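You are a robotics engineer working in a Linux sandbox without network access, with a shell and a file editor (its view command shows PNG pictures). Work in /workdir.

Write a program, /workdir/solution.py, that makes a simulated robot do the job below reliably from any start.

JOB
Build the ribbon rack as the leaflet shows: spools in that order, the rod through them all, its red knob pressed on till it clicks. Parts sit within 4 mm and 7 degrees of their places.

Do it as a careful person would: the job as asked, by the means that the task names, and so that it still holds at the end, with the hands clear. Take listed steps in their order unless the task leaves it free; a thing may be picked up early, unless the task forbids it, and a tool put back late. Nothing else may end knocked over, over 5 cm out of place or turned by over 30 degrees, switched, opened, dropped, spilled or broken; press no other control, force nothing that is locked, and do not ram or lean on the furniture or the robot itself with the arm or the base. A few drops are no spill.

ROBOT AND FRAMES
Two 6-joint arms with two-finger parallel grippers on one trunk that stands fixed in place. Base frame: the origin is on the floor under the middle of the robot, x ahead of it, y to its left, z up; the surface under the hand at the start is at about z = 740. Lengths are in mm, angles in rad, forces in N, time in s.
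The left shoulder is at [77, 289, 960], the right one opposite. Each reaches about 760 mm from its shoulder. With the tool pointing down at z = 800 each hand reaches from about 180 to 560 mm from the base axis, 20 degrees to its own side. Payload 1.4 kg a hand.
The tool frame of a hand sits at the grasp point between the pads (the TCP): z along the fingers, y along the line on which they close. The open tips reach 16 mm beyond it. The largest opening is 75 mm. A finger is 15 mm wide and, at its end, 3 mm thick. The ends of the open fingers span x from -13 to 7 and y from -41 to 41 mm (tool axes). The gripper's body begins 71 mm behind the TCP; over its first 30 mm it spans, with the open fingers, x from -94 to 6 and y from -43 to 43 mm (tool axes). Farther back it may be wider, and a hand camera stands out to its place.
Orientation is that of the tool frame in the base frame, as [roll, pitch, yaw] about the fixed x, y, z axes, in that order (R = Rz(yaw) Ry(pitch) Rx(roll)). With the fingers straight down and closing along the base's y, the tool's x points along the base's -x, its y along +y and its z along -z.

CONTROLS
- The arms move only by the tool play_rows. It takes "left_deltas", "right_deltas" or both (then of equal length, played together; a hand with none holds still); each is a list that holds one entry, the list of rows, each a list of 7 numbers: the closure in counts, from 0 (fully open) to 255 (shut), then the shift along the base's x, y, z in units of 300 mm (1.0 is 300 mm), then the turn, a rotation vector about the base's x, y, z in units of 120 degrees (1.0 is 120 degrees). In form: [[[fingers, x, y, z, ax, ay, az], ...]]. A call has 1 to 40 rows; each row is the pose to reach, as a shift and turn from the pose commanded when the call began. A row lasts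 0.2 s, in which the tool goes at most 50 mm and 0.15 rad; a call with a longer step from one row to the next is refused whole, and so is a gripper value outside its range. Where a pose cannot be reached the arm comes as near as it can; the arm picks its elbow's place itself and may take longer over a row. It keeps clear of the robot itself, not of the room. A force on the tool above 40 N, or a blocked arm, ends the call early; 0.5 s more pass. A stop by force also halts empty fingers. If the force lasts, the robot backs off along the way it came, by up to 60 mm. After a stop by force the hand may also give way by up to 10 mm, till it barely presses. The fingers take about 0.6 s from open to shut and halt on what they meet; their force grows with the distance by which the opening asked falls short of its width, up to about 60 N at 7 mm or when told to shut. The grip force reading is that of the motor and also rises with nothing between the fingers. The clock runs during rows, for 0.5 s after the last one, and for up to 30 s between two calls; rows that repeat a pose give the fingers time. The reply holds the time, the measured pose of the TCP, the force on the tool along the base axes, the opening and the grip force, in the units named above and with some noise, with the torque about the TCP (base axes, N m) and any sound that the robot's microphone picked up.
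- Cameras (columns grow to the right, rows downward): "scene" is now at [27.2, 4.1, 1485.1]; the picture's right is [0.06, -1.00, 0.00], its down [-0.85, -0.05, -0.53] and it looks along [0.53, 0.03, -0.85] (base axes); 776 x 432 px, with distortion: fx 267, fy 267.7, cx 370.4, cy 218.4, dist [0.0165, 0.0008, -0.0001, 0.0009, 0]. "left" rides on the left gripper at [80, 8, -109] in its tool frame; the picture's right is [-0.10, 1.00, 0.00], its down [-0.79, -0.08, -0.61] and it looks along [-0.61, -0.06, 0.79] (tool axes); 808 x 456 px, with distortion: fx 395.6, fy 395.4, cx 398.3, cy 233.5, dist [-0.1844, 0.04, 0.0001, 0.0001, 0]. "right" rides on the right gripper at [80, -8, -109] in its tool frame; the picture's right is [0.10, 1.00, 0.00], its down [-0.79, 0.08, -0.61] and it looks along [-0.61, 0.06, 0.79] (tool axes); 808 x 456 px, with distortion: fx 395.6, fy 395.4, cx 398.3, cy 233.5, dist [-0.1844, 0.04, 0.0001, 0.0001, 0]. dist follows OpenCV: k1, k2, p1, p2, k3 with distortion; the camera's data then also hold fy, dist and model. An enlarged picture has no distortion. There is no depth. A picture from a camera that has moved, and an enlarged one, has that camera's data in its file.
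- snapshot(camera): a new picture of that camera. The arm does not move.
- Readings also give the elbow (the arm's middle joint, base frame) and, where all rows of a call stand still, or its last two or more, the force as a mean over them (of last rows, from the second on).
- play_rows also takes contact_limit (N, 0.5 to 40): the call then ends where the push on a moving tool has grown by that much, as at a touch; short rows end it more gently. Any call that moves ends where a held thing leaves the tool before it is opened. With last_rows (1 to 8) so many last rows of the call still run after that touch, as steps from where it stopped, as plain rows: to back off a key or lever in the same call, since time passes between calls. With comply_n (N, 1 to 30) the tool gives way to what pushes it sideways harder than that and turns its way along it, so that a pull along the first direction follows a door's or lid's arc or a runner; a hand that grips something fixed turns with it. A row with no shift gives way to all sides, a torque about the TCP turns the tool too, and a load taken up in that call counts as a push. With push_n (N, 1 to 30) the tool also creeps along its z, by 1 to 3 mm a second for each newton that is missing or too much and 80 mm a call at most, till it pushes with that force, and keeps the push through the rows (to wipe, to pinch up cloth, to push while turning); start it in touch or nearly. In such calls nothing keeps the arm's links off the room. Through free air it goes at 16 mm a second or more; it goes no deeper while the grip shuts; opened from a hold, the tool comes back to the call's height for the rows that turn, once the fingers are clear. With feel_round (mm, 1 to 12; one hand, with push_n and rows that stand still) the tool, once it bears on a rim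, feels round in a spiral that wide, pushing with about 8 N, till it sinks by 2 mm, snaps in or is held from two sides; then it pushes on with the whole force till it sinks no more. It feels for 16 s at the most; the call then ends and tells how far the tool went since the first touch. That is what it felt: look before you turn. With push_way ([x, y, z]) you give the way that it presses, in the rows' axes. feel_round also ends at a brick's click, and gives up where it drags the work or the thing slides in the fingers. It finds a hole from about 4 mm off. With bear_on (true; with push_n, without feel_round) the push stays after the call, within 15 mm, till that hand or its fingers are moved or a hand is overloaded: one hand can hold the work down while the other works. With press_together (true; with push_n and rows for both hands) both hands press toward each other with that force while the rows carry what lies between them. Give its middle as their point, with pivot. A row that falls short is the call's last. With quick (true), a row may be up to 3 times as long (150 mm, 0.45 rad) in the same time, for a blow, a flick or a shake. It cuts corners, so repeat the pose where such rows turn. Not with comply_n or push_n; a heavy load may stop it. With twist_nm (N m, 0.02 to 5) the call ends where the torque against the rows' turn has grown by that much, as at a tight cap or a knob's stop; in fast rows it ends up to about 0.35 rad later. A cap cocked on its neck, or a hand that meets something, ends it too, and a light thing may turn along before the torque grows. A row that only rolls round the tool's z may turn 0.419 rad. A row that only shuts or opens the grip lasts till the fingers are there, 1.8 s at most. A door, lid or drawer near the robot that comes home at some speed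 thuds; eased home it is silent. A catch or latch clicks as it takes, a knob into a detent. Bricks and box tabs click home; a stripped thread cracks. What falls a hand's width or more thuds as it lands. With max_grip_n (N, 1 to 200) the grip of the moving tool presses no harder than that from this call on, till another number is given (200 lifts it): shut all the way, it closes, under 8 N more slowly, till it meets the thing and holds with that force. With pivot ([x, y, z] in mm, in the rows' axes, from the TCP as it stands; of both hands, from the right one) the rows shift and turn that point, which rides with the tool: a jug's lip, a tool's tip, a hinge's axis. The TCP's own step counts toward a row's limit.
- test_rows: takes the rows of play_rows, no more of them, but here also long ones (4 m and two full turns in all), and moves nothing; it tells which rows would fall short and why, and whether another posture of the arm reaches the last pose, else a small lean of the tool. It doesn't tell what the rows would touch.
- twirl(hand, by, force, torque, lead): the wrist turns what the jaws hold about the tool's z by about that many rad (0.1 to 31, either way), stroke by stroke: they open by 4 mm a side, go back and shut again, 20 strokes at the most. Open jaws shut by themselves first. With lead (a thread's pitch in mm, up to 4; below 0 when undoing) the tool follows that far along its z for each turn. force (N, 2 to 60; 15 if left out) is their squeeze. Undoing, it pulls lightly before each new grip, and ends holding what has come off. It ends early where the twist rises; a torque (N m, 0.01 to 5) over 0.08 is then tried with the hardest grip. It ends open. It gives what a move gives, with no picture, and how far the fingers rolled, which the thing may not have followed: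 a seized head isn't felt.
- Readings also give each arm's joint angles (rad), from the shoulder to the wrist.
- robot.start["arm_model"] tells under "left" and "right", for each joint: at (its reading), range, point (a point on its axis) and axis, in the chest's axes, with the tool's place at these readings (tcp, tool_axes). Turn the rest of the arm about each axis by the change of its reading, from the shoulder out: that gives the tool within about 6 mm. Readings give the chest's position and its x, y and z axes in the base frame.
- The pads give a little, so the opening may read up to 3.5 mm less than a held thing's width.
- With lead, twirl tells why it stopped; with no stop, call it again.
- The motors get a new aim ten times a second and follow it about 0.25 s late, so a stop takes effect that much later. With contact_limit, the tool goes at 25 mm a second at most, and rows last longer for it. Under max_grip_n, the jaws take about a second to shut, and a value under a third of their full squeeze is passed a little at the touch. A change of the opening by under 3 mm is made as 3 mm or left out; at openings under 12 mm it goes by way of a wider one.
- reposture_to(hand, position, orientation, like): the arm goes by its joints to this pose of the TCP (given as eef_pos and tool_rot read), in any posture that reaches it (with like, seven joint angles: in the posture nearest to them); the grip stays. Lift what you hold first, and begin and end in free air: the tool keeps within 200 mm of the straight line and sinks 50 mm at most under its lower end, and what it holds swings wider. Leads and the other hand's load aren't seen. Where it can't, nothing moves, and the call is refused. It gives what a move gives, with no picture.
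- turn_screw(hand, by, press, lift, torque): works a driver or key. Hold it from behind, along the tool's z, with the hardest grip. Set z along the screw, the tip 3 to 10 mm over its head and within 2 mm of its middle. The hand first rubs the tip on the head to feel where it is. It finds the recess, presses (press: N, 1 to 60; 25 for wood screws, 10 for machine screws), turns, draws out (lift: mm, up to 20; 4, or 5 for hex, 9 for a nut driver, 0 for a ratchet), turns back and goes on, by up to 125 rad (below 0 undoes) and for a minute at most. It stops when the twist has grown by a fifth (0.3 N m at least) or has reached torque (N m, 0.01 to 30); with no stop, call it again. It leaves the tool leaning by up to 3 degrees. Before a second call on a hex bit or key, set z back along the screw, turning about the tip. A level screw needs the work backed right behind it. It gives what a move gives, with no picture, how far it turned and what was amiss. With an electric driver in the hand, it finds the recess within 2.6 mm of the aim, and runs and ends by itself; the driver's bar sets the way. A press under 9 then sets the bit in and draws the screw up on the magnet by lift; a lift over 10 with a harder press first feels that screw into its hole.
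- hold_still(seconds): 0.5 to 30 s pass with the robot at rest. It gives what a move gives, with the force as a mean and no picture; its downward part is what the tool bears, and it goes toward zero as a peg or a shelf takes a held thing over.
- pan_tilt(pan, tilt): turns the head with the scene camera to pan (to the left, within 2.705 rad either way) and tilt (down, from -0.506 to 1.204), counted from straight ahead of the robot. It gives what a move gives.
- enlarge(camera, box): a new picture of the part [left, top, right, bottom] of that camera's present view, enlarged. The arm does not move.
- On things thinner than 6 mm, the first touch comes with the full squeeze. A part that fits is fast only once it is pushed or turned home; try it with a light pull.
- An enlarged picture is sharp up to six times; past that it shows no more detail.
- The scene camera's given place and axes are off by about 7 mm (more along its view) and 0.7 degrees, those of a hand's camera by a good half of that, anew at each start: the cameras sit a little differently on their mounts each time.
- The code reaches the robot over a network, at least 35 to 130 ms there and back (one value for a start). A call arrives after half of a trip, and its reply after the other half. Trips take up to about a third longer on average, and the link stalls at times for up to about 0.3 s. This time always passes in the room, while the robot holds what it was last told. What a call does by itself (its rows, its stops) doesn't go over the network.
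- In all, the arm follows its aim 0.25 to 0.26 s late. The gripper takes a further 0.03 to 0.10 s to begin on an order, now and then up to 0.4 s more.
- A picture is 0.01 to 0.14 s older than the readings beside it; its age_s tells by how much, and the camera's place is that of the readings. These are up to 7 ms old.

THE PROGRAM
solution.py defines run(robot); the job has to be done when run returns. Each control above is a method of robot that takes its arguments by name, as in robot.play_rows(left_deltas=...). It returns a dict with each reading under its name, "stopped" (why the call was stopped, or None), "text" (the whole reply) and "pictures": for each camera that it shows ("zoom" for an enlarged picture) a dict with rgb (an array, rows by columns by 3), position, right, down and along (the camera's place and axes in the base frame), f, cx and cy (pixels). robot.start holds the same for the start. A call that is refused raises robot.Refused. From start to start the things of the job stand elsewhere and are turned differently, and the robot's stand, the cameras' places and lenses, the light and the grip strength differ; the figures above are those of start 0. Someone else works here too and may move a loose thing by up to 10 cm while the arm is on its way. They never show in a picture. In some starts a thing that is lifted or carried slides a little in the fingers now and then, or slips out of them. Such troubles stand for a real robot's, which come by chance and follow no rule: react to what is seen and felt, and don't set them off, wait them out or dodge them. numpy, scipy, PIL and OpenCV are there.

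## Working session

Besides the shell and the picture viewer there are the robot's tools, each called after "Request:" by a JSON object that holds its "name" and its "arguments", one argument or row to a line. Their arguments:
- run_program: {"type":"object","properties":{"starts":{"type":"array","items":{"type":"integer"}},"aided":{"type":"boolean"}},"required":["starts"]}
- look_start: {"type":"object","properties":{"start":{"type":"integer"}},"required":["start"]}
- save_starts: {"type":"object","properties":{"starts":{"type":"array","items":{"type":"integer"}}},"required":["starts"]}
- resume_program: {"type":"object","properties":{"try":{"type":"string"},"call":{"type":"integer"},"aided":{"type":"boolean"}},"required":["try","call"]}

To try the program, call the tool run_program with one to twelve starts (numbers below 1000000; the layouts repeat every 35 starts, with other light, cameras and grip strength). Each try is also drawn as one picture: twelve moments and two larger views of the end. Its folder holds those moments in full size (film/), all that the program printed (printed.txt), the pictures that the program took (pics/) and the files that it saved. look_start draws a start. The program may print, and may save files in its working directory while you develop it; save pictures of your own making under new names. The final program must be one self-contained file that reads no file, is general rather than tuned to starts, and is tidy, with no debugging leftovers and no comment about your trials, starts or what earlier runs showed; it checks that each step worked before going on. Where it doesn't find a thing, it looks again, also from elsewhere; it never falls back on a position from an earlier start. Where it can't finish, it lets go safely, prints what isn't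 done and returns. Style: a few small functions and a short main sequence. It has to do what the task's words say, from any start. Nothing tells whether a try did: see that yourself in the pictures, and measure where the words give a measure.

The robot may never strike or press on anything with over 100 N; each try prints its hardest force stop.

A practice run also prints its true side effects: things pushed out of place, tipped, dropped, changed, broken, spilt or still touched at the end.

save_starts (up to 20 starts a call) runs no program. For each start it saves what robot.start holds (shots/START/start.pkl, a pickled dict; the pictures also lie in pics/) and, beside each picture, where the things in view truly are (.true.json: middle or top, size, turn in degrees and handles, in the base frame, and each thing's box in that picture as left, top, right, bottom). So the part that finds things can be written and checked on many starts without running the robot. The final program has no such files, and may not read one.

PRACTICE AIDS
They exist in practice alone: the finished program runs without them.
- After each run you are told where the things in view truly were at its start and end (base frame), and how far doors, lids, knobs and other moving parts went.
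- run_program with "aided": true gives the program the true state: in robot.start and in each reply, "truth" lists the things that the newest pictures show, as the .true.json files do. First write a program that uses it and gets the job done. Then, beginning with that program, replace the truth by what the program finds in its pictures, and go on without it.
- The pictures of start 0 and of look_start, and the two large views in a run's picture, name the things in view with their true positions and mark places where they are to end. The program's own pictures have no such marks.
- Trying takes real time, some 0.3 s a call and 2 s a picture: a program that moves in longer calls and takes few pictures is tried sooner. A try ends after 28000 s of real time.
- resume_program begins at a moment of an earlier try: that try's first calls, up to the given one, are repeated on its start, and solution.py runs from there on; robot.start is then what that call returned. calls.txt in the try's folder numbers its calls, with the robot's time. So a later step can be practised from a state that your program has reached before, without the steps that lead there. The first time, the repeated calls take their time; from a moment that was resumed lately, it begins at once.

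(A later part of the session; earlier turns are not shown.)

Request:
{"name": "run_program", "arguments": {
  "starts": [42,43,44,45,46,47,48,49,50,51,52,53],
  "aided": true
}}

```text
start 42: the program ran to its end; ended at 703 s after 523 calls; force stops 0; side effects: rr knob on the floor; picture: runs/043_start42/film.png
truly, at the start (base frame, mm): ribbon rack base middle [489.0, 58.0, 759.0], turned 65.0 degrees; red ribbon spool middle [463.0, 252.0, 773.0], turned 0.0 degrees; yellow ribbon spool middle [333.0, 351.0, 773.0], turned 0.0 degrees; teal ribbon spool middle [463.0, 352.0, 773.0], turned 0.0 degrees; purple ribbon spool middle [333.0, 251.0, 773.0], turned 0.0 degrees; white rack end middle [492.0, -227.0, 781.0], turned -95.0 degrees; white rack end middle [487.0, -287.0, 781.0], turned -95.0 degrees; wooden ribbon rod middle [348.0, -269.0, 760.0], turned -92.0 degrees; red end knob middle [432.0, -342.0, 754.0], turned -95.0 degrees; ribbon spool tray middle [398.0, 302.0, 749.0], turned -90.0 degrees; ribbon rod tray middle [418.0, -276.0, 748.0], turned -95.0 degrees; iron type holder middle [640.0, 290.0, 750.0], turned -90.0 degrees
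truly, at the end (base frame, mm): ribbon rack base middle [400.0, -5.0, 759.0], turned -80.0 degrees; red ribbon spool middle [393.0, 36.0, 787.0], turned 10.0 degrees; yellow ribbon spool middle [398.0, 9.0, 787.0], turned 10.0 degrees; teal ribbon spool middle [403.0, -20.0, 787.0], turned 10.0 degrees; purple ribbon spool middle [407.0, -47.0, 788.0], turned 10.0 degrees; white rack end middle [410.0, -64.0, 781.0], turned -80.0 degrees; white rack end middle [390.0, 53.0, 781.0], turned -80.0 degrees; wooden ribbon rod middle [400.0, -4.0, 787.0], turned 10.0 degrees; red end knob middle [1.0, 473.0, 12.0], turned -25.0 degrees; ribbon spool tray middle [398.0, 302.0, 749.0], turned -90.0 degrees; ribbon rod tray middle [418.0, -276.0, 748.0], turned -95.0 degrees
[478] Trouble: the left arm did not get through.
[487] Trouble: the knob is not where it was expected.
[496] Trouble: the knob is not where it was expected.
[505] Trouble: the knob is not where it was expected.
[514] Trouble: the knob is not where it was expected.
[514] Not done: knob, last look.
[522] VERDICT BAD [   1.     0.7    1.3    0.7    1.  1037.2    0.9    0.3]

start 43: the program ran to its end; ended at 354 s after 265 calls; force stops 0; side effects: none; picture: runs/043_start43/film.png
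truly, at the start (base frame, mm): ribbon rack base middle [506.0, 45.0, 759.0], turned 142.0 degrees; red ribbon spool middle [538.0, 260.0, 773.0], turned 1.0 degrees; yellow ribbon spool middle [406.0, 357.0, 773.0], turned 1.0 degrees; teal ribbon spool middle [536.0, 360.0, 773.0], turned 1.0 degrees; purple ribbon spool middle [408.0, 257.0, 773.0], turned 1.0 degrees; white rack end middle [563.0, -189.0, 781.0], turned -88.0 degrees; white rack end middle [566.0, -249.0, 781.0], turned -88.0 degrees; wooden ribbon rod middle [426.0, -250.0, 760.0], turned -84.0 degrees; red end knob middle [519.0, -311.0, 754.0], turned -88.0 degrees; ribbon spool tray middle [472.0, 308.0, 749.0], turned -89.0 degrees; ribbon rod tray middle [496.0, -247.0, 748.0], turned -88.0 degrees
truly, at the end (base frame, mm): ribbon rack base middle [404.0, 10.0, 759.0], turned -79.0 degrees; red ribbon spool middle [538.0, 260.0, 773.0], turned 1.0 degrees; yellow ribbon spool middle [406.0, 357.0, 773.0], turned 1.0 degrees; teal ribbon spool middle [536.0, 360.0, 773.0], turned 1.0 degrees; purple ribbon spool middle [408.0, 257.0, 773.0], turned 1.0 degrees; white rack end middle [541.0, -190.0, 781.0], turned -87.0 degrees; white rack end middle [566.0, -249.0, 781.0], turned -88.0 degrees; wooden ribbon rod middle [426.0, -250.0, 760.0], turned -83.0 degrees; red end knob middle [519.0, -311.0, 754.0], turned -88.0 degrees; ribbon spool tray middle [472.0, 308.0, 749.0], turned -89.0 degrees; ribbon rod tray middle [496.0, -247.0, 748.0], turned -88.0 degrees
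[135] Trouble: the end and the base are not both to be seen.
[139] Trouble: the right arm did not get through.
[178] Trouble: the end did not go into its slot.
[218] Trouble: the end did not go into its slot.
[255] Trouble: the end did not go into its slot.
[255] Not done: first end, second end, spool 1, spool 2, spool 3, spool 4, rod, knob, last look.
[264] VERDICT BAD [252.6 333.5 386.4 289.  263.4 269.7 189.7 251.3]

start 44: the program ran to its end; ended at 664 s after 545 calls; force stops 0; side effects: none; picture: runs/043_start44/film.png
truly, at the start (base frame, mm): ribbon rack base middle [437.0, 91.0, 759.0], turned -8.0 degrees; red ribbon spool middle [485.0, 273.0, 773.0], turned -4.0 degrees; yellow ribbon spool middle [362.0, 382.0, 773.0], turned -4.0 degrees; teal ribbon spool middle [492.0, 373.0, 773.0], turned -4.0 degrees; purple ribbon spool middle [355.0, 282.0, 773.0], turned -4.0 degrees; white rack end middle [505.0, -115.0, 781.0], turned -83.0 degrees; white rack end middle [512.0, -174.0, 781.0], turned -83.0 degrees; wooden ribbon rod middle [373.0, -187.0, 760.0], turned -80.0 degrees; red end knob middle [470.0, -240.0, 754.0], turned -83.0 degrees; ribbon spool tray middle [423.0, 327.0, 749.0], turned -94.0 degrees; ribbon rod tray middle [442.0, -178.0, 748.0], turned -83.0 degrees
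truly, at the end (base frame, mm): ribbon rack base middle [427.0, 74.0, 759.0], turned -70.0 degrees; red ribbon spool middle [413.0, 114.0, 787.0], turned 20.0 degrees; yellow ribbon spool middle [422.0, 87.0, 788.0], turned 20.0 degrees; teal ribbon spool middle [432.0, 60.0, 788.0], turned -160.0 degrees; purple ribbon spool middle [441.0, 34.0, 788.0], turned 20.0 degrees; white rack end middle [447.0, 19.0, 781.0], turned -70.0 degrees; white rack end middle [406.0, 130.0, 781.0], turned -70.0 degrees; wooden ribbon rod middle [426.0, 75.0, 787.0], turned 20.0 degrees; red end knob middle [500.0, 168.0, 748.0], turned 9.0 degrees; ribbon spool tray middle [424.0, 327.0, 749.0], turned -94.0 degrees; ribbon rod tray middle [442.0, -178.0, 748.0], turned -83.0 degrees
[493] Trouble: the knob does not come to lie well.
[504] Trouble: the knob is not where it was expected.
[517] Trouble: the knob is not where it was expected.
[530] Trouble: the knob is not where it was expected.
[541] Trouble: the knob is not where it was expected.
[541] Not done: knob, last look.
[544] VERDICT BAD [  0.7   0.6   0.9   0.7   1.2 175.4   0.5   1. ]

start 45: the program ran to its end; ended at 572 s after 467 calls; force stops 0; side effects: none; picture: runs/043_start45/film.png
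truly, at the start (base frame, mm): ribbon rack base middle [464.0, 31.0, 759.0], turned 63.0 degrees; red ribbon spool middle [480.0, 233.0, 773.0], turned 5.0 degrees; yellow ribbon spool middle [342.0, 321.0, 773.0], turned 5.0 degrees; teal ribbon spool middle [471.0, 332.0, 773.0], turned 5.0 degrees; purple ribbon spool middle [350.0, 222.0, 773.0], turned 5.0 degrees; white rack end middle [496.0, -196.0, 781.0], turned -79.0 degrees; white rack end middle [508.0, -255.0, 781.0], turned -79.0 degrees; wooden ribbon rod middle [369.0, -277.0, 760.0], turned -76.0 degrees; red end knob middle [470.0, -323.0, 754.0], turned -79.0 degrees; ribbon spool tray middle [411.0, 277.0, 749.0], turned -85.0 degrees; iron type holder middle [640.0, 240.0, 750.0], turned -90.0 degrees; ribbon rod tray middle [438.0, -263.0, 748.0], turned -79.0 degrees
truly, at the end (base frame, mm): ribbon rack base middle [392.0, -19.0, 759.0], turned -80.0 degrees; red ribbon spool middle [385.0, 22.0, 787.0], turned 10.0 degrees; yellow ribbon spool middle [390.0, -5.0, 787.0], turned 10.0 degrees; teal ribbon spool middle [395.0, -33.0, 788.0], turned -170.0 degrees; purple ribbon spool middle [399.0, -60.0, 787.0], turned -170.0 degrees; white rack end middle [402.0, -78.0, 781.0], turned -80.0 degrees; white rack end middle [382.0, 40.0, 781.0], turned -80.0 degrees; wooden ribbon rod middle [392.0, -17.0, 787.0], turned -170.0 degrees; red end knob middle [462.0, -322.0, 754.0], turned -79.0 degrees; ribbon spool tray middle [412.0, 277.0, 749.0], turned -85.0 degrees; ribbon rod tray middle [437.0, -231.0, 748.0], turned -81.0 degrees
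[426] Trouble: the right arm did not get through.
[439] Trouble: the right arm did not get through.
[443] Trouble: the right arm did not get through.
[455] Trouble: the right arm did not get through.
[459] Trouble: the right arm did not get through.
[459] Not done: knob, last look.
[466] VERDICT BAD [  1.    0.7   0.7   1.    1.4 239.    0.9   0.9]

start 46: the program ran to its end; ended at 628 s after 579 calls; force stops 0; side effects: none; picture: runs/043_start46/film.png
truly, at the start (base frame, mm): ribbon rack base middle [466.0, 34.0, 759.0], turned -165.0 degrees; red ribbon spool middle [505.0, 249.0, 773.0], turned -1.0 degrees; yellow ribbon spool middle [377.0, 351.0, 773.0], turned -1.0 degrees; teal ribbon spool middle [507.0, 349.0, 773.0], turned -1.0 degrees; purple ribbon spool middle [375.0, 251.0, 773.0], turned -1.0 degrees; white rack end middle [521.0, -189.0, 781.0], turned -81.0 degrees; white rack end middle [530.0, -248.0, 781.0], turned -81.0 degrees; wooden ribbon rod middle [391.0, -265.0, 760.0], turned -78.0 degrees; red end knob middle [491.0, -315.0, 754.0], turned -81.0 degrees; ribbon spool tray middle [441.0, 300.0, 749.0], turned -91.0 degrees; ribbon rod tray middle [461.0, -254.0, 748.0], turned -81.0 degrees; roller handle middle [690.0, -211.0, 765.0], turned -90.0 degrees
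truly, at the end (base frame, mm): ribbon rack base middle [402.0, -15.0, 759.0], turned -80.0 degrees; red ribbon spool middle [395.0, 26.0, 787.0], turned 9.0 degrees; yellow ribbon spool middle [399.0, -2.0, 788.0], turned -170.0 degrees; teal ribbon spool middle [404.0, -29.0, 787.0], turned 10.0 degrees; purple ribbon spool middle [408.0, -56.0, 787.0], turned -170.0 degrees; white rack end middle [412.0, -73.0, 781.0], turned -80.0 degrees; white rack end middle [391.0, 43.0, 781.0], turned -80.0 degrees; wooden ribbon rod middle [402.0, -14.0, 787.0], turned -170.0 degrees; red end knob middle [415.0, -88.0, 787.0], turned -170.0 degrees; ribbon spool tray middle [441.0, 300.0, 749.0], turned -91.0 degrees; ribbon rod tray middle [460.0, -254.0, 748.0], turned -81.0 degrees
[578] VERDICT good [1.  1.2 0.7 1.6 1.  1.1 0.3 0.8]

start 47: the program ran to its end; ended at 625 s after 571 calls; force stops 0; side effects: none; picture: runs/043_start47/film.png
truly, at the start (base frame, mm): ribbon rack base middle [514.0, -52.0, 759.0], turned 52.0 degrees; red ribbon spool middle [572.0, 188.0, 773.0], turned 5.0 degrees; yellow ribbon spool middle [434.0, 276.0, 773.0], turned 5.0 degrees; teal ribbon spool middle [563.0, 287.0, 773.0], turned 5.0 degrees; purple ribbon spool middle [443.0, 176.0, 773.0], turned 5.0 degrees; white rack end middle [594.0, -288.0, 781.0], turned -104.0 degrees; white rack end middle [580.0, -346.0, 781.0], turned -104.0 degrees; wooden ribbon rod middle [445.0, -307.0, 760.0], turned -101.0 degrees; red end knob middle [517.0, -392.0, 754.0], turned -104.0 degrees; ribbon rod tray middle [513.0, -324.0, 748.0], turned -104.0 degrees; ribbon spool tray middle [503.0, 232.0, 749.0], turned -85.0 degrees
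truly, at the end (base frame, mm): ribbon rack base middle [435.0, -25.0, 759.0], turned -79.0 degrees; red ribbon spool middle [428.0, 16.0, 787.0], turned 11.0 degrees; yellow ribbon spool middle [433.0, -11.0, 787.0], turned 11.0 degrees; teal ribbon spool middle [438.0, -38.0, 788.0], turned -169.0 degrees; purple ribbon spool middle [443.0, -66.0, 788.0], turned 11.0 degrees; white rack end middle [446.0, -83.0, 781.0], turned -79.0 degrees; white rack end middle [424.0, 33.0, 781.0], turned -79.0 degrees; wooden ribbon rod middle [435.0, -24.0, 787.0], turned 11.0 degrees; red end knob middle [449.0, -98.0, 787.0], turned -169.0 degrees; ribbon rod tray middle [513.0, -324.0, 748.0], turned -104.0 degrees; ribbon spool tray middle [503.0, 232.0, 749.0], turned -85.0 degrees
[570] VERDICT good [1.3 0.9 1.  0.8 1.  1.  0.3 0.3]

start 48: the program ran to its end; ended at 627 s after 559 calls; force stops 0; side effects: none; picture: runs/043_start48/film.png
truly, at the start (base frame, mm): ribbon rack base middle [399.0, 5.0, 759.0], turned 35.0 degrees; red ribbon spool middle [434.0, 304.0, 773.0], turned 1.0 degrees; yellow ribbon spool middle [303.0, 402.0, 773.0], turned 1.0 degrees; teal ribbon spool middle [433.0, 404.0, 773.0], turned 1.0 degrees; purple ribbon spool middle [304.0, 302.0, 773.0], turned 1.0 degrees; white rack end middle [465.0, -187.0, 781.0], turned -93.0 degrees; white rack end middle [462.0, -247.0, 781.0], turned -93.0 degrees; wooden ribbon rod middle [322.0, -235.0, 760.0], turned -89.0 degrees; red end knob middle [409.0, -304.0, 754.0], turned -93.0 degrees; ribbon spool tray middle [369.0, 353.0, 749.0], turned -89.0 degrees; ribbon rod tray middle [392.0, -238.0, 748.0], turned -93.0 degrees; iron type holder middle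 [590.0, 290.0, 750.0], turned -90.0 degrees; roller handle middle [590.0, -211.0, 765.0], turned -90.0 degrees
truly, at the end (base frame, mm): ribbon rack base middle [424.0, 22.0, 759.0], turned -81.0 degrees; red ribbon spool middle [417.0, 63.0, 787.0], turned -171.0 degrees; yellow ribbon spool middle [422.0, 36.0, 788.0], turned 9.0 degrees; teal ribbon spool middle [427.0, 8.0, 787.0], turned 9.0 degrees; purple ribbon spool middle [431.0, -19.0, 787.0], turned 9.0 degrees; white rack end middle [434.0, -36.0, 781.0], turned -81.0 degrees; white rack end middle [415.0, 80.0, 781.0], turned -81.0 degrees; wooden ribbon rod middle [424.0, 23.0, 787.0], turned -170.0 degrees; red end knob middle [437.0, -52.0, 787.0], turned -170.0 degrees; ribbon spool tray middle [369.0, 353.0, 749.0], turned -89.0 degrees; ribbon rod tray middle [392.0, -238.0, 748.0], turned -93.0 degrees; iron type holder middle [590.0, 290.0, 750.0], turned -90.0 degrees
[451] Trouble: the knob is not where it was expected.
[558] VERDICT good [1.1 0.5 0.9 1.1 1.  1.7 0.8 0.4]

start 49: the program ran to its end; ended at 738 s after 570 calls; force stops 0; side effects: none; picture: runs/043_start49/film.png
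truly, at the start (base frame, mm): ribbon rack base middle [423.0, 160.0, 759.0], turned 144.0 degrees; red ribbon spool middle [476.0, 350.0, 773.0], turned 4.0 degrees; yellow ribbon spool middle [340.0, 442.0, 773.0], turned 4.0 degrees; teal ribbon spool middle [469.0, 450.0, 773.0], turned 4.0 degrees; purple ribbon spool middle [346.0, 342.0, 773.0], turned 4.0 degrees; white rack end middle [516.0, -78.0, 781.0], turned -97.0 degrees; white rack end middle [508.0, -137.0, 781.0], turned -97.0 degrees; wooden ribbon rod middle [370.0, -115.0, 760.0], turned -94.0 degrees; red end knob middle [451.0, -191.0, 754.0], turned -97.0 degrees; ribbon spool tray middle [408.0, 396.0, 749.0], turned -86.0 degrees; ribbon rod tray middle [439.0, -124.0, 748.0], turned -97.0 degrees; iron type holder middle [640.0, 390.0, 750.0], turned -90.0 degrees
truly, at the end (base frame, mm): ribbon rack base middle [428.0, 130.0, 759.0], turned -70.0 degrees; red ribbon spool middle [414.0, 169.0, 788.0], turned 20.0 degrees; yellow ribbon spool middle [423.0, 143.0, 788.0], turned 20.0 degrees; teal ribbon spool middle [433.0, 116.0, 788.0], turned 20.0 degrees; purple ribbon spool middle [442.0, 90.0, 788.0], turned -160.0 degrees; white rack end middle [447.0, 74.0, 781.0], turned -70.0 degrees; white rack end middle [407.0, 186.0, 781.0], turned -70.0 degrees; wooden ribbon rod middle [427.0, 131.0, 787.0], turned 20.0 degrees; red end knob middle [502.0, 219.0, 748.0], turned -112.0 degrees; ribbon spool tray middle [408.0, 396.0, 749.0], turned -86.0 degrees
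[43] Trouble: the base is not where it was expected.
[519] Trouble: the knob does not come to lie well.
[529] Trouble: the knob is not where it was expected.
[541] Trouble: the knob is not where it was expected.
[553] Trouble: the knob is not where it was expected.
[565] Trouble: the knob is not where it was expected.
[565] Not done: knob, last look.
[569] VERDICT BAD [  1.1   0.6   0.9   0.7   1.2 171.    1.3   1. ]

start 50: the program ran to its end; ended at 618 s after 550 calls; force stops 0; side effects: none; picture: runs/043_start50/film.png
truly, at the start (base frame, mm): ribbon rack base middle [572.0, 16.0, 759.0], turned 26.0 degrees; red ribbon spool middle [573.0, 221.0, 773.0], turned -8.0 degrees; yellow ribbon spool middle [458.0, 339.0, 773.0], turned -8.0 degrees; teal ribbon spool middle [587.0, 320.0, 773.0], turned -8.0 degrees; purple ribbon spool middle [444.0, 240.0, 773.0], turned -8.0 degrees; white rack end middle [595.0, -260.0, 781.0], turned -99.0 degrees; white rack end middle [586.0, -319.0, 781.0], turned -99.0 degrees; wooden ribbon rod middle [448.0, -291.0, 760.0], turned -96.0 degrees; red end knob middle [527.0, -370.0, 754.0], turned -99.0 degrees; ribbon rod tray middle [517.0, -303.0, 748.0], turned -99.0 degrees; ribbon spool tray middle [515.0, 280.0, 749.0], turned -98.0 degrees
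truly, at the end (base frame, mm): ribbon rack base middle [446.0, 11.0, 759.0], turned -80.0 degrees; red ribbon spool middle [439.0, 53.0, 787.0], turned 10.0 degrees; yellow ribbon spool middle [444.0, 25.0, 788.0], turned -170.0 degrees; teal ribbon spool middle [448.0, -2.0, 787.0], turned -170.0 degrees; purple ribbon spool middle [453.0, -30.0, 788.0], turned -170.0 degrees; white rack end middle [456.0, -47.0, 781.0], turned -80.0 degrees; white rack end middle [436.0, 70.0, 781.0], turned -80.0 degrees; wooden ribbon rod middle [446.0, 13.0, 787.0], turned -170.0 degrees; red end knob middle [458.0, -62.0, 787.0], turned -170.0 degrees; ribbon rod tray middle [517.0, -303.0, 748.0], turned -99.0 degrees; ribbon spool tray middle [516.0, 280.0, 749.0], turned -98.0 degrees
[549] VERDICT good [0.7 0.7 1.1 1.  1.4 1.4 0.3 0.9]

start 51: the program ran to its end; ended at 613 s after 540 calls; force stops 0; side effects: none; picture: runs/043_start51/film.png
truly, at the start (base frame, mm): ribbon rack base middle [536.0, 19.0, 759.0], turned 149.0 degrees; red ribbon spool middle [513.0, 244.0, 773.0], turned -8.0 degrees; yellow ribbon spool middle [398.0, 362.0, 773.0], turned -8.0 degrees; teal ribbon spool middle [527.0, 343.0, 773.0], turned -8.0 degrees; purple ribbon spool middle [384.0, 263.0, 773.0], turned -8.0 degrees; white rack end middle [569.0, -197.0, 781.0], turned -92.0 degrees; white rack end middle [566.0, -257.0, 781.0], turned -92.0 degrees; wooden ribbon rod middle [426.0, -246.0, 760.0], turned -89.0 degrees; red end knob middle [514.0, -315.0, 754.0], turned -92.0 degrees; ribbon spool tray middle [456.0, 303.0, 749.0], turned -98.0 degrees; ribbon rod tray middle [496.0, -249.0, 748.0], turned -92.0 degrees; iron type holder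 middle [690.0, 290.0, 750.0], turned -90.0 degrees
truly, at the end (base frame, mm): ribbon rack base middle [408.0, 10.0, 759.0], turned -80.0 degrees; red ribbon spool middle [402.0, 52.0, 788.0], turned 10.0 degrees; yellow ribbon spool middle [406.0, 24.0, 787.0], turned 10.0 degrees; teal ribbon spool middle [411.0, -4.0, 787.0], turned 10.0 degrees; purple ribbon spool middle [416.0, -31.0, 787.0], turned 10.0 degrees; white rack end middle [418.0, -48.0, 781.0], turned -80.0 degrees; white rack end middle [398.0, 68.0, 781.0], turned -80.0 degrees; wooden ribbon rod middle [408.0, 12.0, 787.0], turned 10.0 degrees; red end knob middle [421.0, -63.0, 787.0], turned -170.0 degrees; ribbon spool tray middle [456.0, 303.0, 749.0], turned -98.0 degrees; ribbon rod tray middle [496.0, -249.0, 748.0], turned -92.0 degrees
[44] Trouble: the base is not where it was expected.
[539] VERDICT good [1.5 0.7 0.7 1.1 1.4 1.1 0.3 0.3]

start 52: the program ran to its end; ended at 675 s after 574 calls; force stops 0; side effects: none; picture: runs/043_start52/film.png
truly, at the start (base frame, mm): ribbon rack base middle [488.0, 47.0, 759.0], turned -97.0 degrees; red ribbon spool middle [471.0, 278.0, 773.0], turned 5.0 degrees; yellow ribbon spool middle [333.0, 366.0, 773.0], turned 5.0 degrees; teal ribbon spool middle [462.0, 377.0, 773.0], turned 5.0 degrees; purple ribbon spool middle [341.0, 266.0, 773.0], turned 5.0 degrees; white rack end middle [493.0, -149.0, 781.0], turned -87.0 degrees; white rack end middle [495.0, -209.0, 781.0], turned -87.0 degrees; wooden ribbon rod middle [355.0, -210.0, 760.0], turned -84.0 degrees; red end knob middle [448.0, -271.0, 754.0], turned -87.0 degrees; ribbon spool tray middle [402.0, 322.0, 749.0], turned -85.0 degrees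; ribbon rod tray middle [425.0, -207.0, 748.0], turned -87.0 degrees; iron type holder middle [640.0, 290.0, 750.0], turned -90.0 degrees
truly, at the end (base frame, mm): ribbon rack base middle [429.0, 52.0, 759.0], turned -71.0 degrees; red ribbon spool middle [415.0, 91.0, 787.0], turned 19.0 degrees; yellow ribbon spool middle [424.0, 65.0, 788.0], turned 19.0 degrees; teal ribbon spool middle [434.0, 38.0, 788.0], turned 19.0 degrees; purple ribbon spool middle [442.0, 12.0, 787.0], turned -161.0 degrees; white rack end middle [448.0, -4.0, 781.0], turned -71.0 degrees; white rack end middle [409.0, 107.0, 781.0], turned -71.0 degrees; wooden ribbon rod middle [429.0, 53.0, 787.0], turned -161.0 degrees; red end knob middle [500.0, 139.0, 748.0], turned 63.0 degrees; ribbon spool tray middle [401.0, 322.0, 749.0], turned -85.0 degrees; ribbon rod tray middle [425.0, -207.0, 748.0], turned -87.0 degrees
[531] Trouble: the knob does not come to lie well.
[540] Trouble: the knob is not where it was expected.
[550] Trouble: the knob is not where it was expected.
[560] Trouble: the knob is not where it was expected.
[570] Trouble: the knob is not where it was expected.
[570] Not done: knob, last look.
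[573] VERDICT BAD [  1.2   0.7   0.9   0.9   1.1 169.    0.3   1.1]

start 53: the program ran to its end; ended at 645 s after 529 calls; force stops 0; side effects: none; picture: runs/043_start53/film.png
truly, at the start (base frame, mm): ribbon rack base middle [434.0, 88.0, 759.0], turned -76.0 degrees; red ribbon spool middle [437.0, 321.0, 773.0], turned -1.0 degrees; yellow ribbon spool middle [309.0, 423.0, 773.0], turned -1.0 degrees; teal ribbon spool middle [439.0, 421.0, 773.0], turned -1.0 degrees; purple ribbon spool middle [307.0, 323.0, 773.0], turned -1.0 degrees; white rack end middle [461.0, -155.0, 781.0], turned -85.0 degrees; white rack end middle [467.0, -215.0, 781.0], turned -85.0 degrees; wooden ribbon rod middle [327.0, -223.0, 760.0], turned -81.0 degrees; red end knob middle [423.0, -279.0, 754.0], turned -85.0 degrees; ribbon rod tray middle [397.0, -216.0, 748.0], turned -85.0 degrees; ribbon spool tray middle [373.0, 372.0, 749.0], turned -91.0 degrees; iron type holder middle [590.0, 340.0, 750.0], turned -90.0 degrees; roller handle middle [590.0, -161.0, 765.0], turned -90.0 degrees
truly, at the end (base frame, mm): ribbon rack base middle [391.0, 45.0, 759.0], turned -70.0 degrees; red ribbon spool middle [377.0, 84.0, 787.0], turned 20.0 degrees; yellow ribbon spool middle [386.0, 58.0, 788.0], turned -160.0 degrees; teal ribbon spool middle [396.0, 31.0, 788.0], turned -160.0 degrees; purple ribbon spool middle [406.0, 4.0, 787.0], turned 20.0 degrees; white rack end middle [411.0, -11.0, 781.0], turned -70.0 degrees; white rack end middle [371.0, 100.0, 781.0], turned -70.0 degrees; wooden ribbon rod middle [390.0, 46.0, 787.0], turned 20.0 degrees; red end knob middle [463.0, 134.0, 748.0], turned -39.0 degrees; ribbon spool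 tray middle [372.0, 372.0, 749.0], turned -91.0 degrees; ribbon rod tray middle [397.0, -216.0, 748.0], turned -85.0 degrees
[486] Trouble: the knob does not come to lie well.
[495] Trouble: the knob is not where it was expected.
[505] Trouble: the knob is not where it was expected.
[515] Trouble: the knob is not where it was expected.
[525] Trouble: the knob is not where it was expected.
[525] Not done: knob, last look.
[528] VERDICT BAD [  1.1   0.6   0.9   1.4   1.2 170.4   0.6   0.5]
```

```bash
cd /workdir && for s in 42 44 45 49 52 53 48; do echo "=== $s"; awk '/>> fit_knob/{f=1} f' runs/043_start$s/log.txt | grep -E "choose|>>|PRINT|SHORT|STOP|FAIL|grip" | head -16 | cut -c1-230; done
```

```text
=== 42
[414 494s] >> fit_knob
[414 494s] >> bring_knob
[414 494s]   = choose ('right', 'knob', inf, 'z', array([ 7.,  0., -7.]), 'yaw', -1, 'to', array([ 418.1, -102.4,  788.1]), array([  2., -10.,  -0.]))
[414 494s] >> tidy knob
[416 504s] >> relay knob   
[416 504s]   = choose ('left', 'knob', inf, 'z', array([10.,  0., -0.]), 'yaw', -41, 'to', array([291.7,  37.8, 740. ]), array([ 0.,  0., 10.]))
[416 504s]   = choose ('right', 'knob', 10.43, 'z', array([ 3., -2., -9.]), 'yaw', -30, 'to', array([302.1, -21.3, 740. ]), array([ 0.,  0., 10.]))
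[416 504s] >> fetch right knob  45.5
[428 523s]    grip right 20.5
[432 532s]    SHORT right [  0.3   0.1 -10.5  -0.8  -0.1   0.3] right hand out of reach, approached as far as the arm can: row 3 (row 3: the arm would meet the robot's body; short by 11.0 mm and 0.017 rad) | right joints allow a t
[439 542s]   = choose ('right', 'knob', inf, 'z', array([ 7.,  0., -7.]), 'yaw', 0, 'to', array([ 418.1, -102.4,  788.1]), array([  2., -10.,  -0.]))
[439 542s] >> tidy knob
[439 542s] >> relay knob   
[439 542s]   = choose ('left', 'knob', 10.35, 'z', array([ 3.,  0., -9.]), 'yaw', 0, 'to', array([302. , -21.2, 740. ]), array([ 0.,  0., 10.]))
[439 542s]   = choose ('right', 'knob', 10.35, 'z', array([ 3.,  1., -9.]), 'yaw', 15, 'to', array([302. , -21.2, 740. ]), array([ 0.,  0., 10.]))
[439 542s] >> fetch right knob  45.5
=== 44
[418 447s] >> fit_knob
[418 447s] >> bring_knob
[418 447s]   = choose ('right', 'knob', inf, 'z', array([ 7.,  0., -7.]), 'yaw', 0, 'to', array([450.8, -22.4, 788.2]), array([ 3., -9., -0.]))
[418 447s] >> tidy knob
[420 457s] >> relay knob   
[420 457s]   = choose ('left', 'knob', 13.97, 'z', array([ 4., -7., -7.]), 'yaw', -60, 'to', array([343. , -18.3, 740. ]), array([ 0.,  0., 10.]))
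[420 457s]   = choose ('right', 'knob', 10.44, 'z', array([ 3., -1., -9.]), 'yaw', -15, 'to', array([322.8,  38.3, 740. ]), array([ 0.,  0., 10.]))
[420 457s] >> fetch right knob  45.5
[430 476s]    grip right 20.3
[441 495s]   = choose ('right', 'knob', inf, 'z', array([ 7.,  0., -7.]), 'yaw', 0, 'to', array([450.8, -22.4, 788.2]), array([ 3., -9., -0.]))
[441 495s] >> tidy knob
[441 495s] >> relay knob   
[441 495s]   = choose ('left', 'knob', 10.26, 'z', array([  0.,   0., -10.]), 'yaw', -120, 'to', array([491. , 161.9, 740. ]), array([ 0.,  0., 10.]))
[441 495s]   = choose ('right', 'knob', 10.36, 'z', array([ 0.,  3., -9.]), 'yaw', 90, 'to', array([322.7,  38.3, 740. ]), array([ 0.,  0., 10.]))
[441 495s] >> fetch left knob  45.5
[454 518s]    grip left 20.6
=== 45
[410 456s] >> fit_knob
[410 456s] >> bring_knob
[410 456s]   = choose ('right', 'knob', inf, 'z', array([ 7.,  0., -7.]), 'yaw', -1, 'to', array([ 401. , -114.3,  788.2]), array([  2., -10.,  -0.]))
[410 456s] >> tidy knob
[412 467s] >> relay knob   
[412 467s]   = choose ('left', 'knob', inf, 'z', array([10.,  0., -0.]), 'yaw', -58, 'to', array([272.5,  23.9, 740. ]), array([ 0.,  0., 10.]))
[412 467s]   = choose ('right', 'knob', 10.47, 'z', array([ 1., -3., -9.]), 'yaw', -75, 'to', array([283.8, -35. , 740. ]), array([ 0.,  0., 10.]))
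[412 467s] >> fetch right knob  45.5
[422 486s]    grip right 20.9
[426 494s]    SHORT right [ -0.    0.6 -23.4   0.1   0.4   0.5] right hand out of reach, approached as far as the arm can: row 1 (row 1: the arm would meet the robot's body; short by 3.0 mm and 0.0 rad) | right joints allow a turn
[426 494s] PRINT Trouble: the right arm did not get through.
[426 494s] >> recover
[431 501s] >> fit_knob
[431 501s] >> bring_knob
[439 515s]    SHORT right [ -7.9   1.6 -25.8  -5.3  -0.9   2.4] right joints allow a turn about the tool's z of: [0.873, -3.316]
[439 515s] PRINT Trouble: the right arm did not get through.
=== 49
[450 521s] >> fit_knob
[450 521s] >> bring_knob
[450 521s]   = choose ('right', 'knob', inf, 'z', array([ 7.,  0., -7.]), 'yaw', -1, 'to', array([456.1,  39.6, 787.8]), array([ 4., -9., -0.]))
[450 521s] >> tidy knob
[452 532s] >> relay knob   
[452 532s]   = choose ('left', 'knob', 10.8, 'z', array([ 5., -5., -7.]), 'yaw', -45, 'to', array([348.2,  41.8, 740. ]), array([ 0.,  0., 10.]))
[452 532s]   = choose ('right', 'knob', 10.46, 'z', array([-0.,  4., -9.]), 'yaw', 90, 'to', array([348.2,  41.8, 740. ]), array([ 0.,  0., 10.]))
[452 532s] >> fetch right knob  45.5
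[464 553s]    grip right 20.7
[475 574s]   = choose ('right', 'knob', inf, 'z', array([ 7.,  0., -7.]), 'yaw', 0, 'to', array([456.1,  39.6, 787.8]), array([ 4., -9., -0.]))
[475 574s] >> tidy knob
[475 574s] >> relay knob   
[475 574s]   = choose ('left', 'knob', 10.04, 'z', array([ -0.,   0., -10.]), 'yaw', -120, 'to', array([493.1, 224.7, 740. ]), array([ 0.,  0., 10.]))
[475 574s]   = choose ('right', 'knob', 10.37, 'z', array([ 3.,  1., -9.]), 'yaw', 15, 'to', array([348.2,  41.9, 740. ]), array([ 0.,  0., 10.]))
[475 574s] >> fetch left knob  45.5
[486 598s]    grip left 20.4
=== 52
[457 471s] >> fit_knob
[457 471s] >> bring_knob
[457 471s]   = choose ('right', 'knob', inf, 'z', array([ 7.,  0., -7.]), 'yaw', -1, 'to', array([451.9, -33. , 788.2]), array([ 3., -9., -0.]))
[457 471s] >> tidy knob
[459 482s] >> relay knob   
[459 482s]   = choose ('left', 'knob', 15.03, 'z', array([ 5., -5., -7.]), 'yaw', -45, 'to', array([344. , -29.8, 740. ]), array([ 0.,  0., 10.]))
[459 482s]   = choose ('right', 'knob', 10.43, 'z', array([ 3., -2., -9.]), 'yaw', -30, 'to', array([323.3,  26.5, 740. ]), array([ 0.,  0., 10.]))
[459 482s] >> fetch right knob  45.5
[471 501s]    grip right 20.6
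[482 519s]   = choose ('right', 'knob', inf, 'z', array([ 7.,  0., -7.]), 'yaw', 0, 'to', array([451.9, -33. , 788.2]), array([ 3., -9., -0.]))
[482 519s] >> tidy knob
[482 519s] >> relay knob   
[482 519s]   = choose ('left', 'knob', 10.37, 'z', array([ 3., -1., -9.]), 'yaw', -15, 'to', array([323.3,  26.5, 740. ]), array([ 0.,  0., 10.]))
[482 519s]   = choose ('right', 'knob', 10.37, 'z', array([ 3., -1., -9.]), 'yaw', -15, 'to', array([323.3,  26.5, 740. ]), array([ 0.,  0., 10.]))
[482 519s] >> fetch left knob  45.5
[492 539s]    grip left 20.9
=== 53
[413 446s] >> fit_knob
[413 446s] >> bring_knob
[413 446s]   = choose ('right', 'knob', inf, 'z', array([ 7.,  0., -7.]), 'yaw', -1, 'to', array([432.4, -52.2, 788.2]), array([ 3., -9.,  0.]))
[413 446s] >> tidy knob
[415 456s] >> relay knob   
[415 456s]   = choose ('left', 'knob', 17.62, 'z', array([ 4., -7., -7.]), 'yaw', -60, 'to', array([324.7, -48. , 740. ]), array([ 0.,  0., 10.]))
[415 456s]   = choose ('right', 'knob', 10.48, 'z', array([ 3., -2., -9.]), 'yaw', -30, 'to', array([304.7,   8.6, 740. ]), array([ 0.,  0., 10.]))
[415 456s] >> fetch right knob  45.5
[427 476s]    grip right 20.6
[431 484s]    SHORT right [  0.7  -0.7 -10.9  -0.1   0.1   0. ] right hand out of reach, approached as far as the arm can: row 3 (row 3: the arm would meet the robot's body; short by 11.0 mm and 0.0 rad) | right joints allow a tur
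[438 493s]   = choose ('right', 'knob', inf, 'z', array([ 7.,  0., -7.]), 'yaw', 0, 'to', array([432.4, -52.2, 788.2]), array([ 3., -9.,  0.]))
[438 493s] >> tidy knob
[438 493s] >> relay knob   
[438 493s]   = choose ('left', 'knob', 10.17, 'z', array([ -0.,   0., -10.]), 'yaw', -75, 'to', array([473.1, 131.9, 740. ]), array([ 0.,  0., 10.]))
[438 493s]   = choose ('right', 'knob', 10.35, 'z', array([-1.,  3., -9.]), 'yaw', 105, 'to', array([304.6,   8.5, 740. ]), array([ 0.,  0., 10.]))
[438 493s] >> fetch left knob  45.5
=== 48
[443 492s] >> fit_knob
[443 492s] >> bring_knob
[443 492s]   = choose ('right', 'knob', inf, 'z', array([ 7.,  0., -7.]), 'yaw', 0, 'to', array([444. , -69.2, 788. ]), array([  2., -10.,  -0.]))
[443 492s] >> tidy knob
[445 503s] >> relay knob   
[445 503s]   = choose ('left', 'knob', inf, 'z', array([10., -0., -0.]), 'yaw', -24, 'to', array([314.6,  68.2, 740. ]), array([ 0.,  0., 10.]))
[445 503s]   = choose ('right', 'knob', 10.43, 'z', array([ 3., -1., -9.]), 'yaw', -15, 'to', array([338. , -49.5, 740. ]), array([ 0.,  0., 10.]))
[445 503s] >> fetch right knob  45.5
[451 517s]  look 225 right knob FAIL -0.02 -0.03 [ 4.4 -0.1  2.7  0.1 -0.6  0.1] chi 5
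[451 517s] PRINT Trouble: the knob is not where it was expected.
[451 517s] >> recover
[457 523s] >> fit_knob
[457 523s] >> bring_knob
[457 523s]   = choose ('right', 'knob', 1.21, 'z', array([ 5., -5., -7.]), 'yaw', -45, 'to', array([443.2, -69.1, 788. ]), array([  2., -10.,   0.]))
[457 523s] >> fetch right knob  45
[473 541s]    grip right 21.0
```

```bash
cd /workdir && diff src_038/g_handling.py src/g_handling.py | grep '^<' | head -70; grep -n "KNOB_GRIP" src_038/*.py; for s in 46 47 50 51; do grep "choose.*knob" runs/043_start$s/log.txt | cut -c1-200; done
```

```text
< def effort(cell, hand, poses, opening, but=None):
<     cost = np.full(len(poses), np.inf)
<     some = np.flatnonzero(poses[:, 2, 2] < -.5)
<     if len(some):
<         room = (world[..., 2] - radii)[:, points[:, 2] < -20].min(axis=1) - RIM
<         cost[some] = np.where(room > 1, 5 / room, np.inf) + hand.strain(poses[some]) + hand.strain(shift(z=60) @ poses[some])
< def choose(cell, hand, part, grips, opening, place=None, turns=None):
<     """The easiest of the grips, for the pick and the place: its effort, the part's turn, and the grip."""
<     turns = part.turns if turns is None else turns
<     cost = effort(cell, hand, np.concatenate(part.pose @ turns[:, None] @ grips), opening, part).reshape(len(turns), -1)
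<     cost += np.linspace(0, 1, len(grips))
<     if place is not None:
<         cost += effort(cell, hand, place @ grips, opening, part)
<     picks = part.pose @ turns[:, None] @ grips
<     cost += 20 * abs(picks[..., 2, 1] - (0 if place is None else (place @ grips)[:, 2, 1]))
<     i, k = np.unravel_index(cost.argmin(), cost.shape)
<     return cost[i, k], turns[i], grips[k]
< def fetch(cell, hand, part, choice, width, opening):
<     cost, symmetry, hold = choice
<     if cost == np.inf:
<         raise Trouble(f'the {part.name} is out of reach')
<     part.local = part.local @ symmetry
<     if not width - 4.5 < hand.opening < width + 2:
src_038/h_steps.py:8:KNOB_GRIP = grip((12.3, 0, 0), 0, -42)
src_038/h_steps.py:73:                        (cell.left, shift(-70, 0, AXIS) @ HEAD_GRIP[None]), (cell.right, shift(65, 0, AXIS) @ KNOB_GRIP[None])):
src_038/h_steps.py:239:        fetch(cell, hand, knob, choose(cell, hand, knob, KNOB_GRIP[None], 45), 22, 45)
src_038/h_steps.py:324:        take_hold(cell, hand, knob, KNOB_GRIP)
[451 501s]   = choose ('right', 'knob', 3.17, 'z', array([ 6., -4., -7.]), 'yaw', -30, 'to', array([ 420.5, -111.1,  788. ]), array([  2., -10.,  -0.]))
[451 504s]   = choose ('right', 'knob', 4.02, 'z', array([ 4., -6., -7.]), 'yaw', -60, 'to', array([ 443.8, -131.5,  788.2]), array([  2., -10.,   0.]))
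[454 517s]   = choose ('right', 'knob', 1.52, 'z', array([ 6., -4., -7.]), 'yaw', -30, 'to', array([466.6, -86.4, 788.1]), array([  2., -10.,   0.]))
[428 500s]   = choose ('right', 'knob', 1.53, 'z', array([ 5., -5., -7.]), 'yaw', -45, 'to', array([426.3, -96.4, 788. ]), array([  2., -10.,  -0.]))
```

```bash
cd /workdir && awk '/>> fit_end/{f=1} f' runs/043_start43/log.txt | grep -v tint | head -120 | cut -c1-200
```

```text
[90 124s] >> fit_end 1
[90 124s]   = choose ('right', 'end', 1.13, 'z', array([  3.,  -0., -10.]), 'yaw', 2, 'to', array([417.1, -54.2, 788.1]), array([  2., -10.,   0.]))
[90 124s] >> fetch right end  36
[94 131s]  look 37 right end ok 0.82 0.39 [-2.2 -4.8  1.5  0.6  1.1 -0.2] chi 3
[96 133s]  look 38 right end ok 0.79 0.26 [-0.6  2.6 -0.   0.1 -0.   0.2] chi 7
[98 135s]  look 39 right end ok 0.79 -0.23 [-0.2  0.3 -0.1 -0.  -0.  -0.1] chi 0
[100 138s]    grip right 7.4
[104 147s]  look 40 right end ok 0.74 0.74 [-0.2 -0.6 -0.   0.3 -0.9  0.1] chi 0
[105 147s]  look 41 left base ok 0.79 0.39 [-1.2  0.1 -5.9  0.   0.4  0.4] chi 6
[106 147s]  look 42 left end ok 0.73 0.26 [ 0.3  2.1  0.1 -0.8  2.1  0.4] chi 3
[107 147s]  look 43 right base ok 0.82 0.31 [ 0.7 -1.8 -1.2 -0.4 -0.1  0.3] chi 7
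[108 147s]  look 44 right end ok 0.75 0.75 [-0.  -0.  -0.   0.2  0.  -0. ] chi 1
[109 151s]   = offset ('end', array([-1.1,  0.1,  4. ,  0.1,  0.1,  0. ]))
[110 152s]   = offset ('end', array([-0.9,  0.3,  3.4,  0.1,  0.2,  0. ]))
[111 153s]   = offset ('end', array([-0.8,  0.2,  3. ,  0.1,  0.2,  0. ]))
[112 154s]   = offset ('end', array([-0.4,  0. ,  2.7,  0.1,  0.3,  0.1]))
[113 155s]   = offset ('end', array([-0.7, -0.2,  2.3, -0. ,  0.2,  0. ]))
[114 155s]  look 45 left base ok 0.75 0.75 [ 0.4  0.   0.1  0.  -0.   0.1] chi 8
[115 155s]  look 46 left end ok 0.63 0.63 [ 1.   1.1  2.7 -0.2 -0.4  0.4] chi 5
[116 155s]  look 47 right base ok 0.80 0.31 [ 1.1 -1.7 -1.1 -0.2 -0.   0.1] chi 13
[117 155s]  look 48 right end ok 0.72 0.72 [-0.  -0.  -0.   0.1  0.  -0. ] chi 1
[117 155s]   = offset ('end', array([-2.9,  0.3,  5.9,  0.3,  0.3,  0.3]))
[118 158s]   = offset ('end', array([-2.1, -0.2,  3.9, -0.3,  0.4,  0.2]))
[119 160s]   = offset ('end', array([-1.1, -1. ,  1.2, -0.2,  0.8,  0.1]))
[120 161s]   = offset ('end', array([-1.5, -0.8,  0.6, -0.4,  0.3,  0.2]))
[121 162s]   = offset ('end', array([-1.3, -1. ,  0.4, -0.4,  0.3,  0.2]))
[122 163s]   = offset ('end', array([-1.1, -1.4,  0.1, -0.3,  0.2, -0. ]))
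[123 163s]  look 49 left base ok 0.74 0.74 [0.4 0.1 0.1 0.  0.  0.1] chi 14
[124 163s]  look 50 left end ok 0.61 0.61 [ 2.2  1.1  5.   0.  -0.5  0.3] chi 14
[125 163s]  look 51 right base ok 0.80 0.37 [ 0.7 -1.6 -1.2 -0.4  0.   0.2] chi 13
[126 163s]  look 52 right end ok 0.71 0.71 [-0.1  0.  -0.   0.2  0.  -0. ] chi 1
[126 163s]   = offset ('end', array([-2.7,  0.5,  5.8,  0.2,  0.6,  0.1]))
[127 166s]   = offset ('end', array([-1.5, -0.1,  3.2,  0.2,  0.4,  0.1]))
[128 167s]   = offset ('end', array([-1.4,  0.6,  2.5,  0.3,  0.4, -0. ]))
[129 168s]   = offset ('end', array([-0.9,  1.8,  1.4,  0.4,  0.4,  0. ]))
[130 169s]   = offset ('end', array([-1.2,  2.4,  1.1,  0.6,  0.2, -0.2]))
[131 170s]   = offset ('end', array([-1.1,  2.9,  0.3,  0.6,  0.2, -0. ]))
[132 170s]  look 53 left base ok 0.71 0.71 [0.5 0.2 0.1 0.  0.  0.1] chi 23
[133 170s]  look 54 left end FAIL 0.17 0.17 [-0.6  1.6  4.7  0.5 -0.   0.2] chi 20
[134 170s]  look 55 right base ok 0.80 0.38 [-2.6 -2.1 -1.9 -0.4  0.4  0.2] chi 3
[135 170s]  look 56 right end FAIL 0.44 0.44 [-0.1  0.2  0.1  0.1  0.   0.1] chi 7
[135 170s] PRINT Trouble: the end and the base are not both to be seen.
[135 170s] >> recover
[136 174s]    call {'contact_limit': 40} F [[0.2, -0.3, -1.1]]
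[137 175s]    call {'contact_limit': 40} F [[-5.6, -1.6, 30.3]]
[139 184s]    SHORT right [-1.  11.8 18.4  2.6 -1.  -0.2] right joints allow a turn about the tool's z of: [2.618, -1.571]
[139 184s] PRINT Trouble: the right arm did not get through.
[139 184s] >> recover
[140 185s]    call {'contact_limit': 40} F [[-1.3, 0.0, 0.4]]
[141 187s]    call {'contact_limit': 40} F [[0.0, -0.5, 0.8]]
[143 187s]  look 57 head base ok 0.76 0.76 [ 5.6 -0.8  0.  -0.  -0.   1.2] chi 0
[144 187s]  look 58 head red spool ok 0.72 0.72 [ -6.5 -10.   -2.9   0.3   0.   -4.3] chi 1
[145 187s]  look 59 head yellow spool ok 0.79 0.79 [ -2.1 -13.2  -6.5   0.2  -0.    9.1] chi 3
[146 187s]  look 60 head teal spool ok 0.75 0.75 [ -5.2 -13.2  -4.9   0.2   0.   -4.5] chi 1
[147 187s]  look 61 head purple spool ok 0.73 0.73 [ -3.8 -10.   -3.9   0.3   0.   -4.4] chi 1
[148 187s]  look 62 head end ok 0.74 0.67 [-12.7   8.9  -1.5   0.1  -0.   -7.3] chi 1
[149 187s]  look 63 head rod ok 0.78 0.53 [  1.4 -10.3   1.1  -0.3  -0.   -0.9] chi 0
[150 187s]  look 64 head knob ok 0.79 0.65 [ 5.9 -4.4 -1.7  0.7  0.2 -0. ] chi 0
[150 187s] >> fit_end 1
[153 202s]  look 65 right end ok 0.55 0.55 [-5.7 -0.8  0.5 -0.6  4.2 -0.1] chi 13
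[153 202s]    SLID end [ 5.3  0.1 -2.  -0.1  4.2  0.1]
[154 202s]  look 66 left base ok 0.76 0.37 [-0.5  0.7  0.   0.1  0.1  0. ] chi 0
[155 202s]  look 67 left end FAIL 0.30 0.30 [-2.8 -4.3 -4.6 -0.9  1.4 -0.6] chi 1
[156 202s]  look 68 right base ok 0.82 0.47 [ 5.   6.5 11.5  1.1 -1.2  0.1] chi 4
[157 202s]  look 69 right end ok 0.65 0.65 [-0.5 -0.1  0.6  0.1 -0.3  0. ] chi 1
[158 206s]   = offset ('end', array([ 1.4, -2.3, -4.2, -0.4, -0.4, -0. ]))
[159 207s]   = offset ('end', array([-0.4,  1. , -1.6, -0.1, -0.2, -0. ]))
[160 208s]   = offset ('end', array([ 0.2, -0. , -1.4, -0.1, -0.2, -0. ]))
[161 210s]   = offset ('end', array([ 0.2, -0. , -1.4, -0.1, -0.2, -0. ]))
[162 211s]   = offset ('end', array([-0.1,  0.4,  0.5,  0.3,  0. , -0.1]))
[163 211s]  look 70 left base ok 0.76 0.76 [-0.2  0.1 -0.2  0.   0.  -0. ] chi 4
[164 211s]  look 71 left end FAIL 0.20 0.20 [-0.1  2.   5.5  0.8 -0.3  0.2] chi 13
[165 211s]  look 72 right base ok 0.83 0.42 [-0.6  1.1 -0.2  0.  -0.1  0.1] chi 1
[166 211s]  look 73 right end ok 0.66 0.66 [-0.3 -0.1  0.3  0.  -0.1  0. ] chi 0
[166 211s]   = offset ('end', array([ 1.1,  0.4,  1. ,  0.3,  0. , -0.1]))
[167 214s]   = offset ('end', array([ 0.2,  0.9,  1.4,  0.5,  0.1, -0.1]))
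[168 215s]   = offset ('end', array([ 0.2, -0.2,  0.4,  0. ,  0.1,  0. ]))
[169 215s]  look 74 left base ok 0.77 0.77 [-0.2  0.1 -0.2  0.   0.  -0. ] chi 4
[170 215s]  look 75 left end FAIL 0.20 0.20 [ 1.   1.1  4.2  0.5 -0.5  0.1] chi 15
[171 215s]  look 76 right base ok 0.84 0.36 [-0.3 -0.  -0.1 -0.1 -0.   0.1] chi 0
[172 215s]  look 77 right end ok 0.65 0.65 [-0.2 -0.1  0.2 -0.  -0.1 -0. ] chi 0
[172 215s]   = offset ('end', array([ 0.3, -0.1,  0.6,  0.1,  0.1, -0.1]))
[173 220s]    call {'contact_limit': 32} F [[-0.5, -1.0, 15.2]]
[173 220s]   = offset ('end', array([ 0.3,  2.1, -0.8,  0.6,  0.1, -0.1]))
[174 222s]    call {'contact_limit': 40} F [[-0.8, 0.1, 4.6]]
[175 222s]  look 78 left base ok 0.75 0.75 [-0.1  0.1 -0.2  0.   0.  -0. ] chi 4
[176 222s]  look 79 left end FAIL 0.42 0.40 [ 0.7  0.4  4.8 -0.5  1.7 -0.1] chi 3
[177 222s]  look 80 right base ok 0.84 0.33 [ 0.5 -0.8 -0.5 -0.   0.1 -0.1] chi 2
[178 222s]  look 81 right end ok 0.62 0.62 [-2.5 -0.7  2.9 -0.8  2.4 -0.1] chi 3
[178 222s]    SLID end [ 1.3 -0.3 -3.6  0.4  2.5 -0. ]
[178 222s]   = offset ('end', array([-0. ,  0.4,  4.2, -1.7, -0.2, -0.1]))
[178 222s] PRINT Trouble: the end did not go into its slot.
[178 222s] >> recover
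[179 225s]    call {'contact_limit': 40} F [[-0.8, 0.2, -0.3]]
[180 226s]    call {'contact_limit': 40} F [[-2.0, -1.1, -0.3]]
[184 236s]  look 82 head base ok 0.77 0.77 [ 5.4 -0.7  0.  -0.  -0.   1.2] chi 0
[185 236s]  look 83 head red spool ok 0.72 0.72 [ -6.6 -10.1  -2.8   0.3   0.   -4.3] chi 1
[186 236s]  look 84 head yellow spool ok 0.78 0.78 [ -2.4 -13.3  -6.2   0.3   0.   -4.4] chi 2
[187 236s]  look 85 head teal spool ok 0.76 0.76 [ -5.2 -13.2  -5.    0.2   0.   -4.5] chi 1
[188 236s]  look 86 head purple spool ok 0.74 0.74 [ -4.  -10.1  -4.    0.3   0.   -4.4] chi 1
[189 236s]  look 87 head end ok 0.67 0.67 [-11.1   8.   -3.   -1.1  -4.2  -7.4] chi 3
[190 236s]  look 88 head end FAIL 0.35 0.27 [ 47.7 -27.    1.4  -0.7  -0.2  -3.3] chi 4
[191 236s]  look 89 head end ok 0.66 0.65 [ 0.8 -0.8 -1.9 -1.4 -3.9  2.5] chi 2
[192 236s]  look 90 head end ok 0.66 0.65 [ 2.2 -1.4 -2.2 -1.5 -4.   0. ] chi 2
[193 236s]  look 91 head rod ok 0.78 0.54 [  1.6 -11.1   0.8  -0.2  -0.   -0.9] chi 0
[194 236s]  look 92 head knob ok 0.79 0.64 [ 5.7 -4.4 -1.6  0.7  0.4  0. ] chi 0
[194 236s] >> fit_end 1
[197 254s]  look 93 right end ok 0.68 0.68 [-0.5 -0.   0.3  0.6 -1.6  0.1] chi 1
[198 254s]  look 94 left base ok 0.78 0.26 [-0.1 -0.7  0.1 -0.  -0.  -0.1] chi 0
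[199 254s]  look 95 left end FAIL 0.28 0.21 [ 3.5  0.8  0.6 -0.3  0.9 -0.1] chi 2
[200 254s]  look 96 right base ok 0.82 0.43 [ 1.  -0.4  0.8  0.  -0.1 -0.1] chi 0
[201 254s]  look 97 right end ok 0.67 0.67 [-0.1 -0.   0.2  0.1 -0.  -0. ] chi 0
[202 258s]   = offset ('end', array([-0.6, -0.6,  0.6, -0.1,  0.1,  0.1]))
[203 259s]   = offset ('end', array([-0.5, -0.5,  0.6, -0.1,  0.1,  0.1]))
[204 260s]   = offset ('end', array([ 0.6, -0.1, -0.2, -0.1,  0. ,  0. ]))
[205 261s]   = offset ('end', array([ 0.6, -0.1, -0.2, -0.1,  0. ,  0. ]))
[206 262s]   = offset ('end', array([ 0.6,  0. , -0.2, -0.1,  0. ,  0. ]))
[207 262s]  look 98 left base ok 0.76 0.76 [-0.2  0.2 -0.3  0.   0.  -0. ] chi 9
[208 262s]  look 99 left end FAIL 0.29 0.29 [ 4.4  1.   1.2 -0.3  0.7 -0.1] chi 8
[209 262s]  look 100 right base ok 0.83 0.38 [-0.1 -0.5 -0.2  0.   0.1 -0.1] chi 0
```

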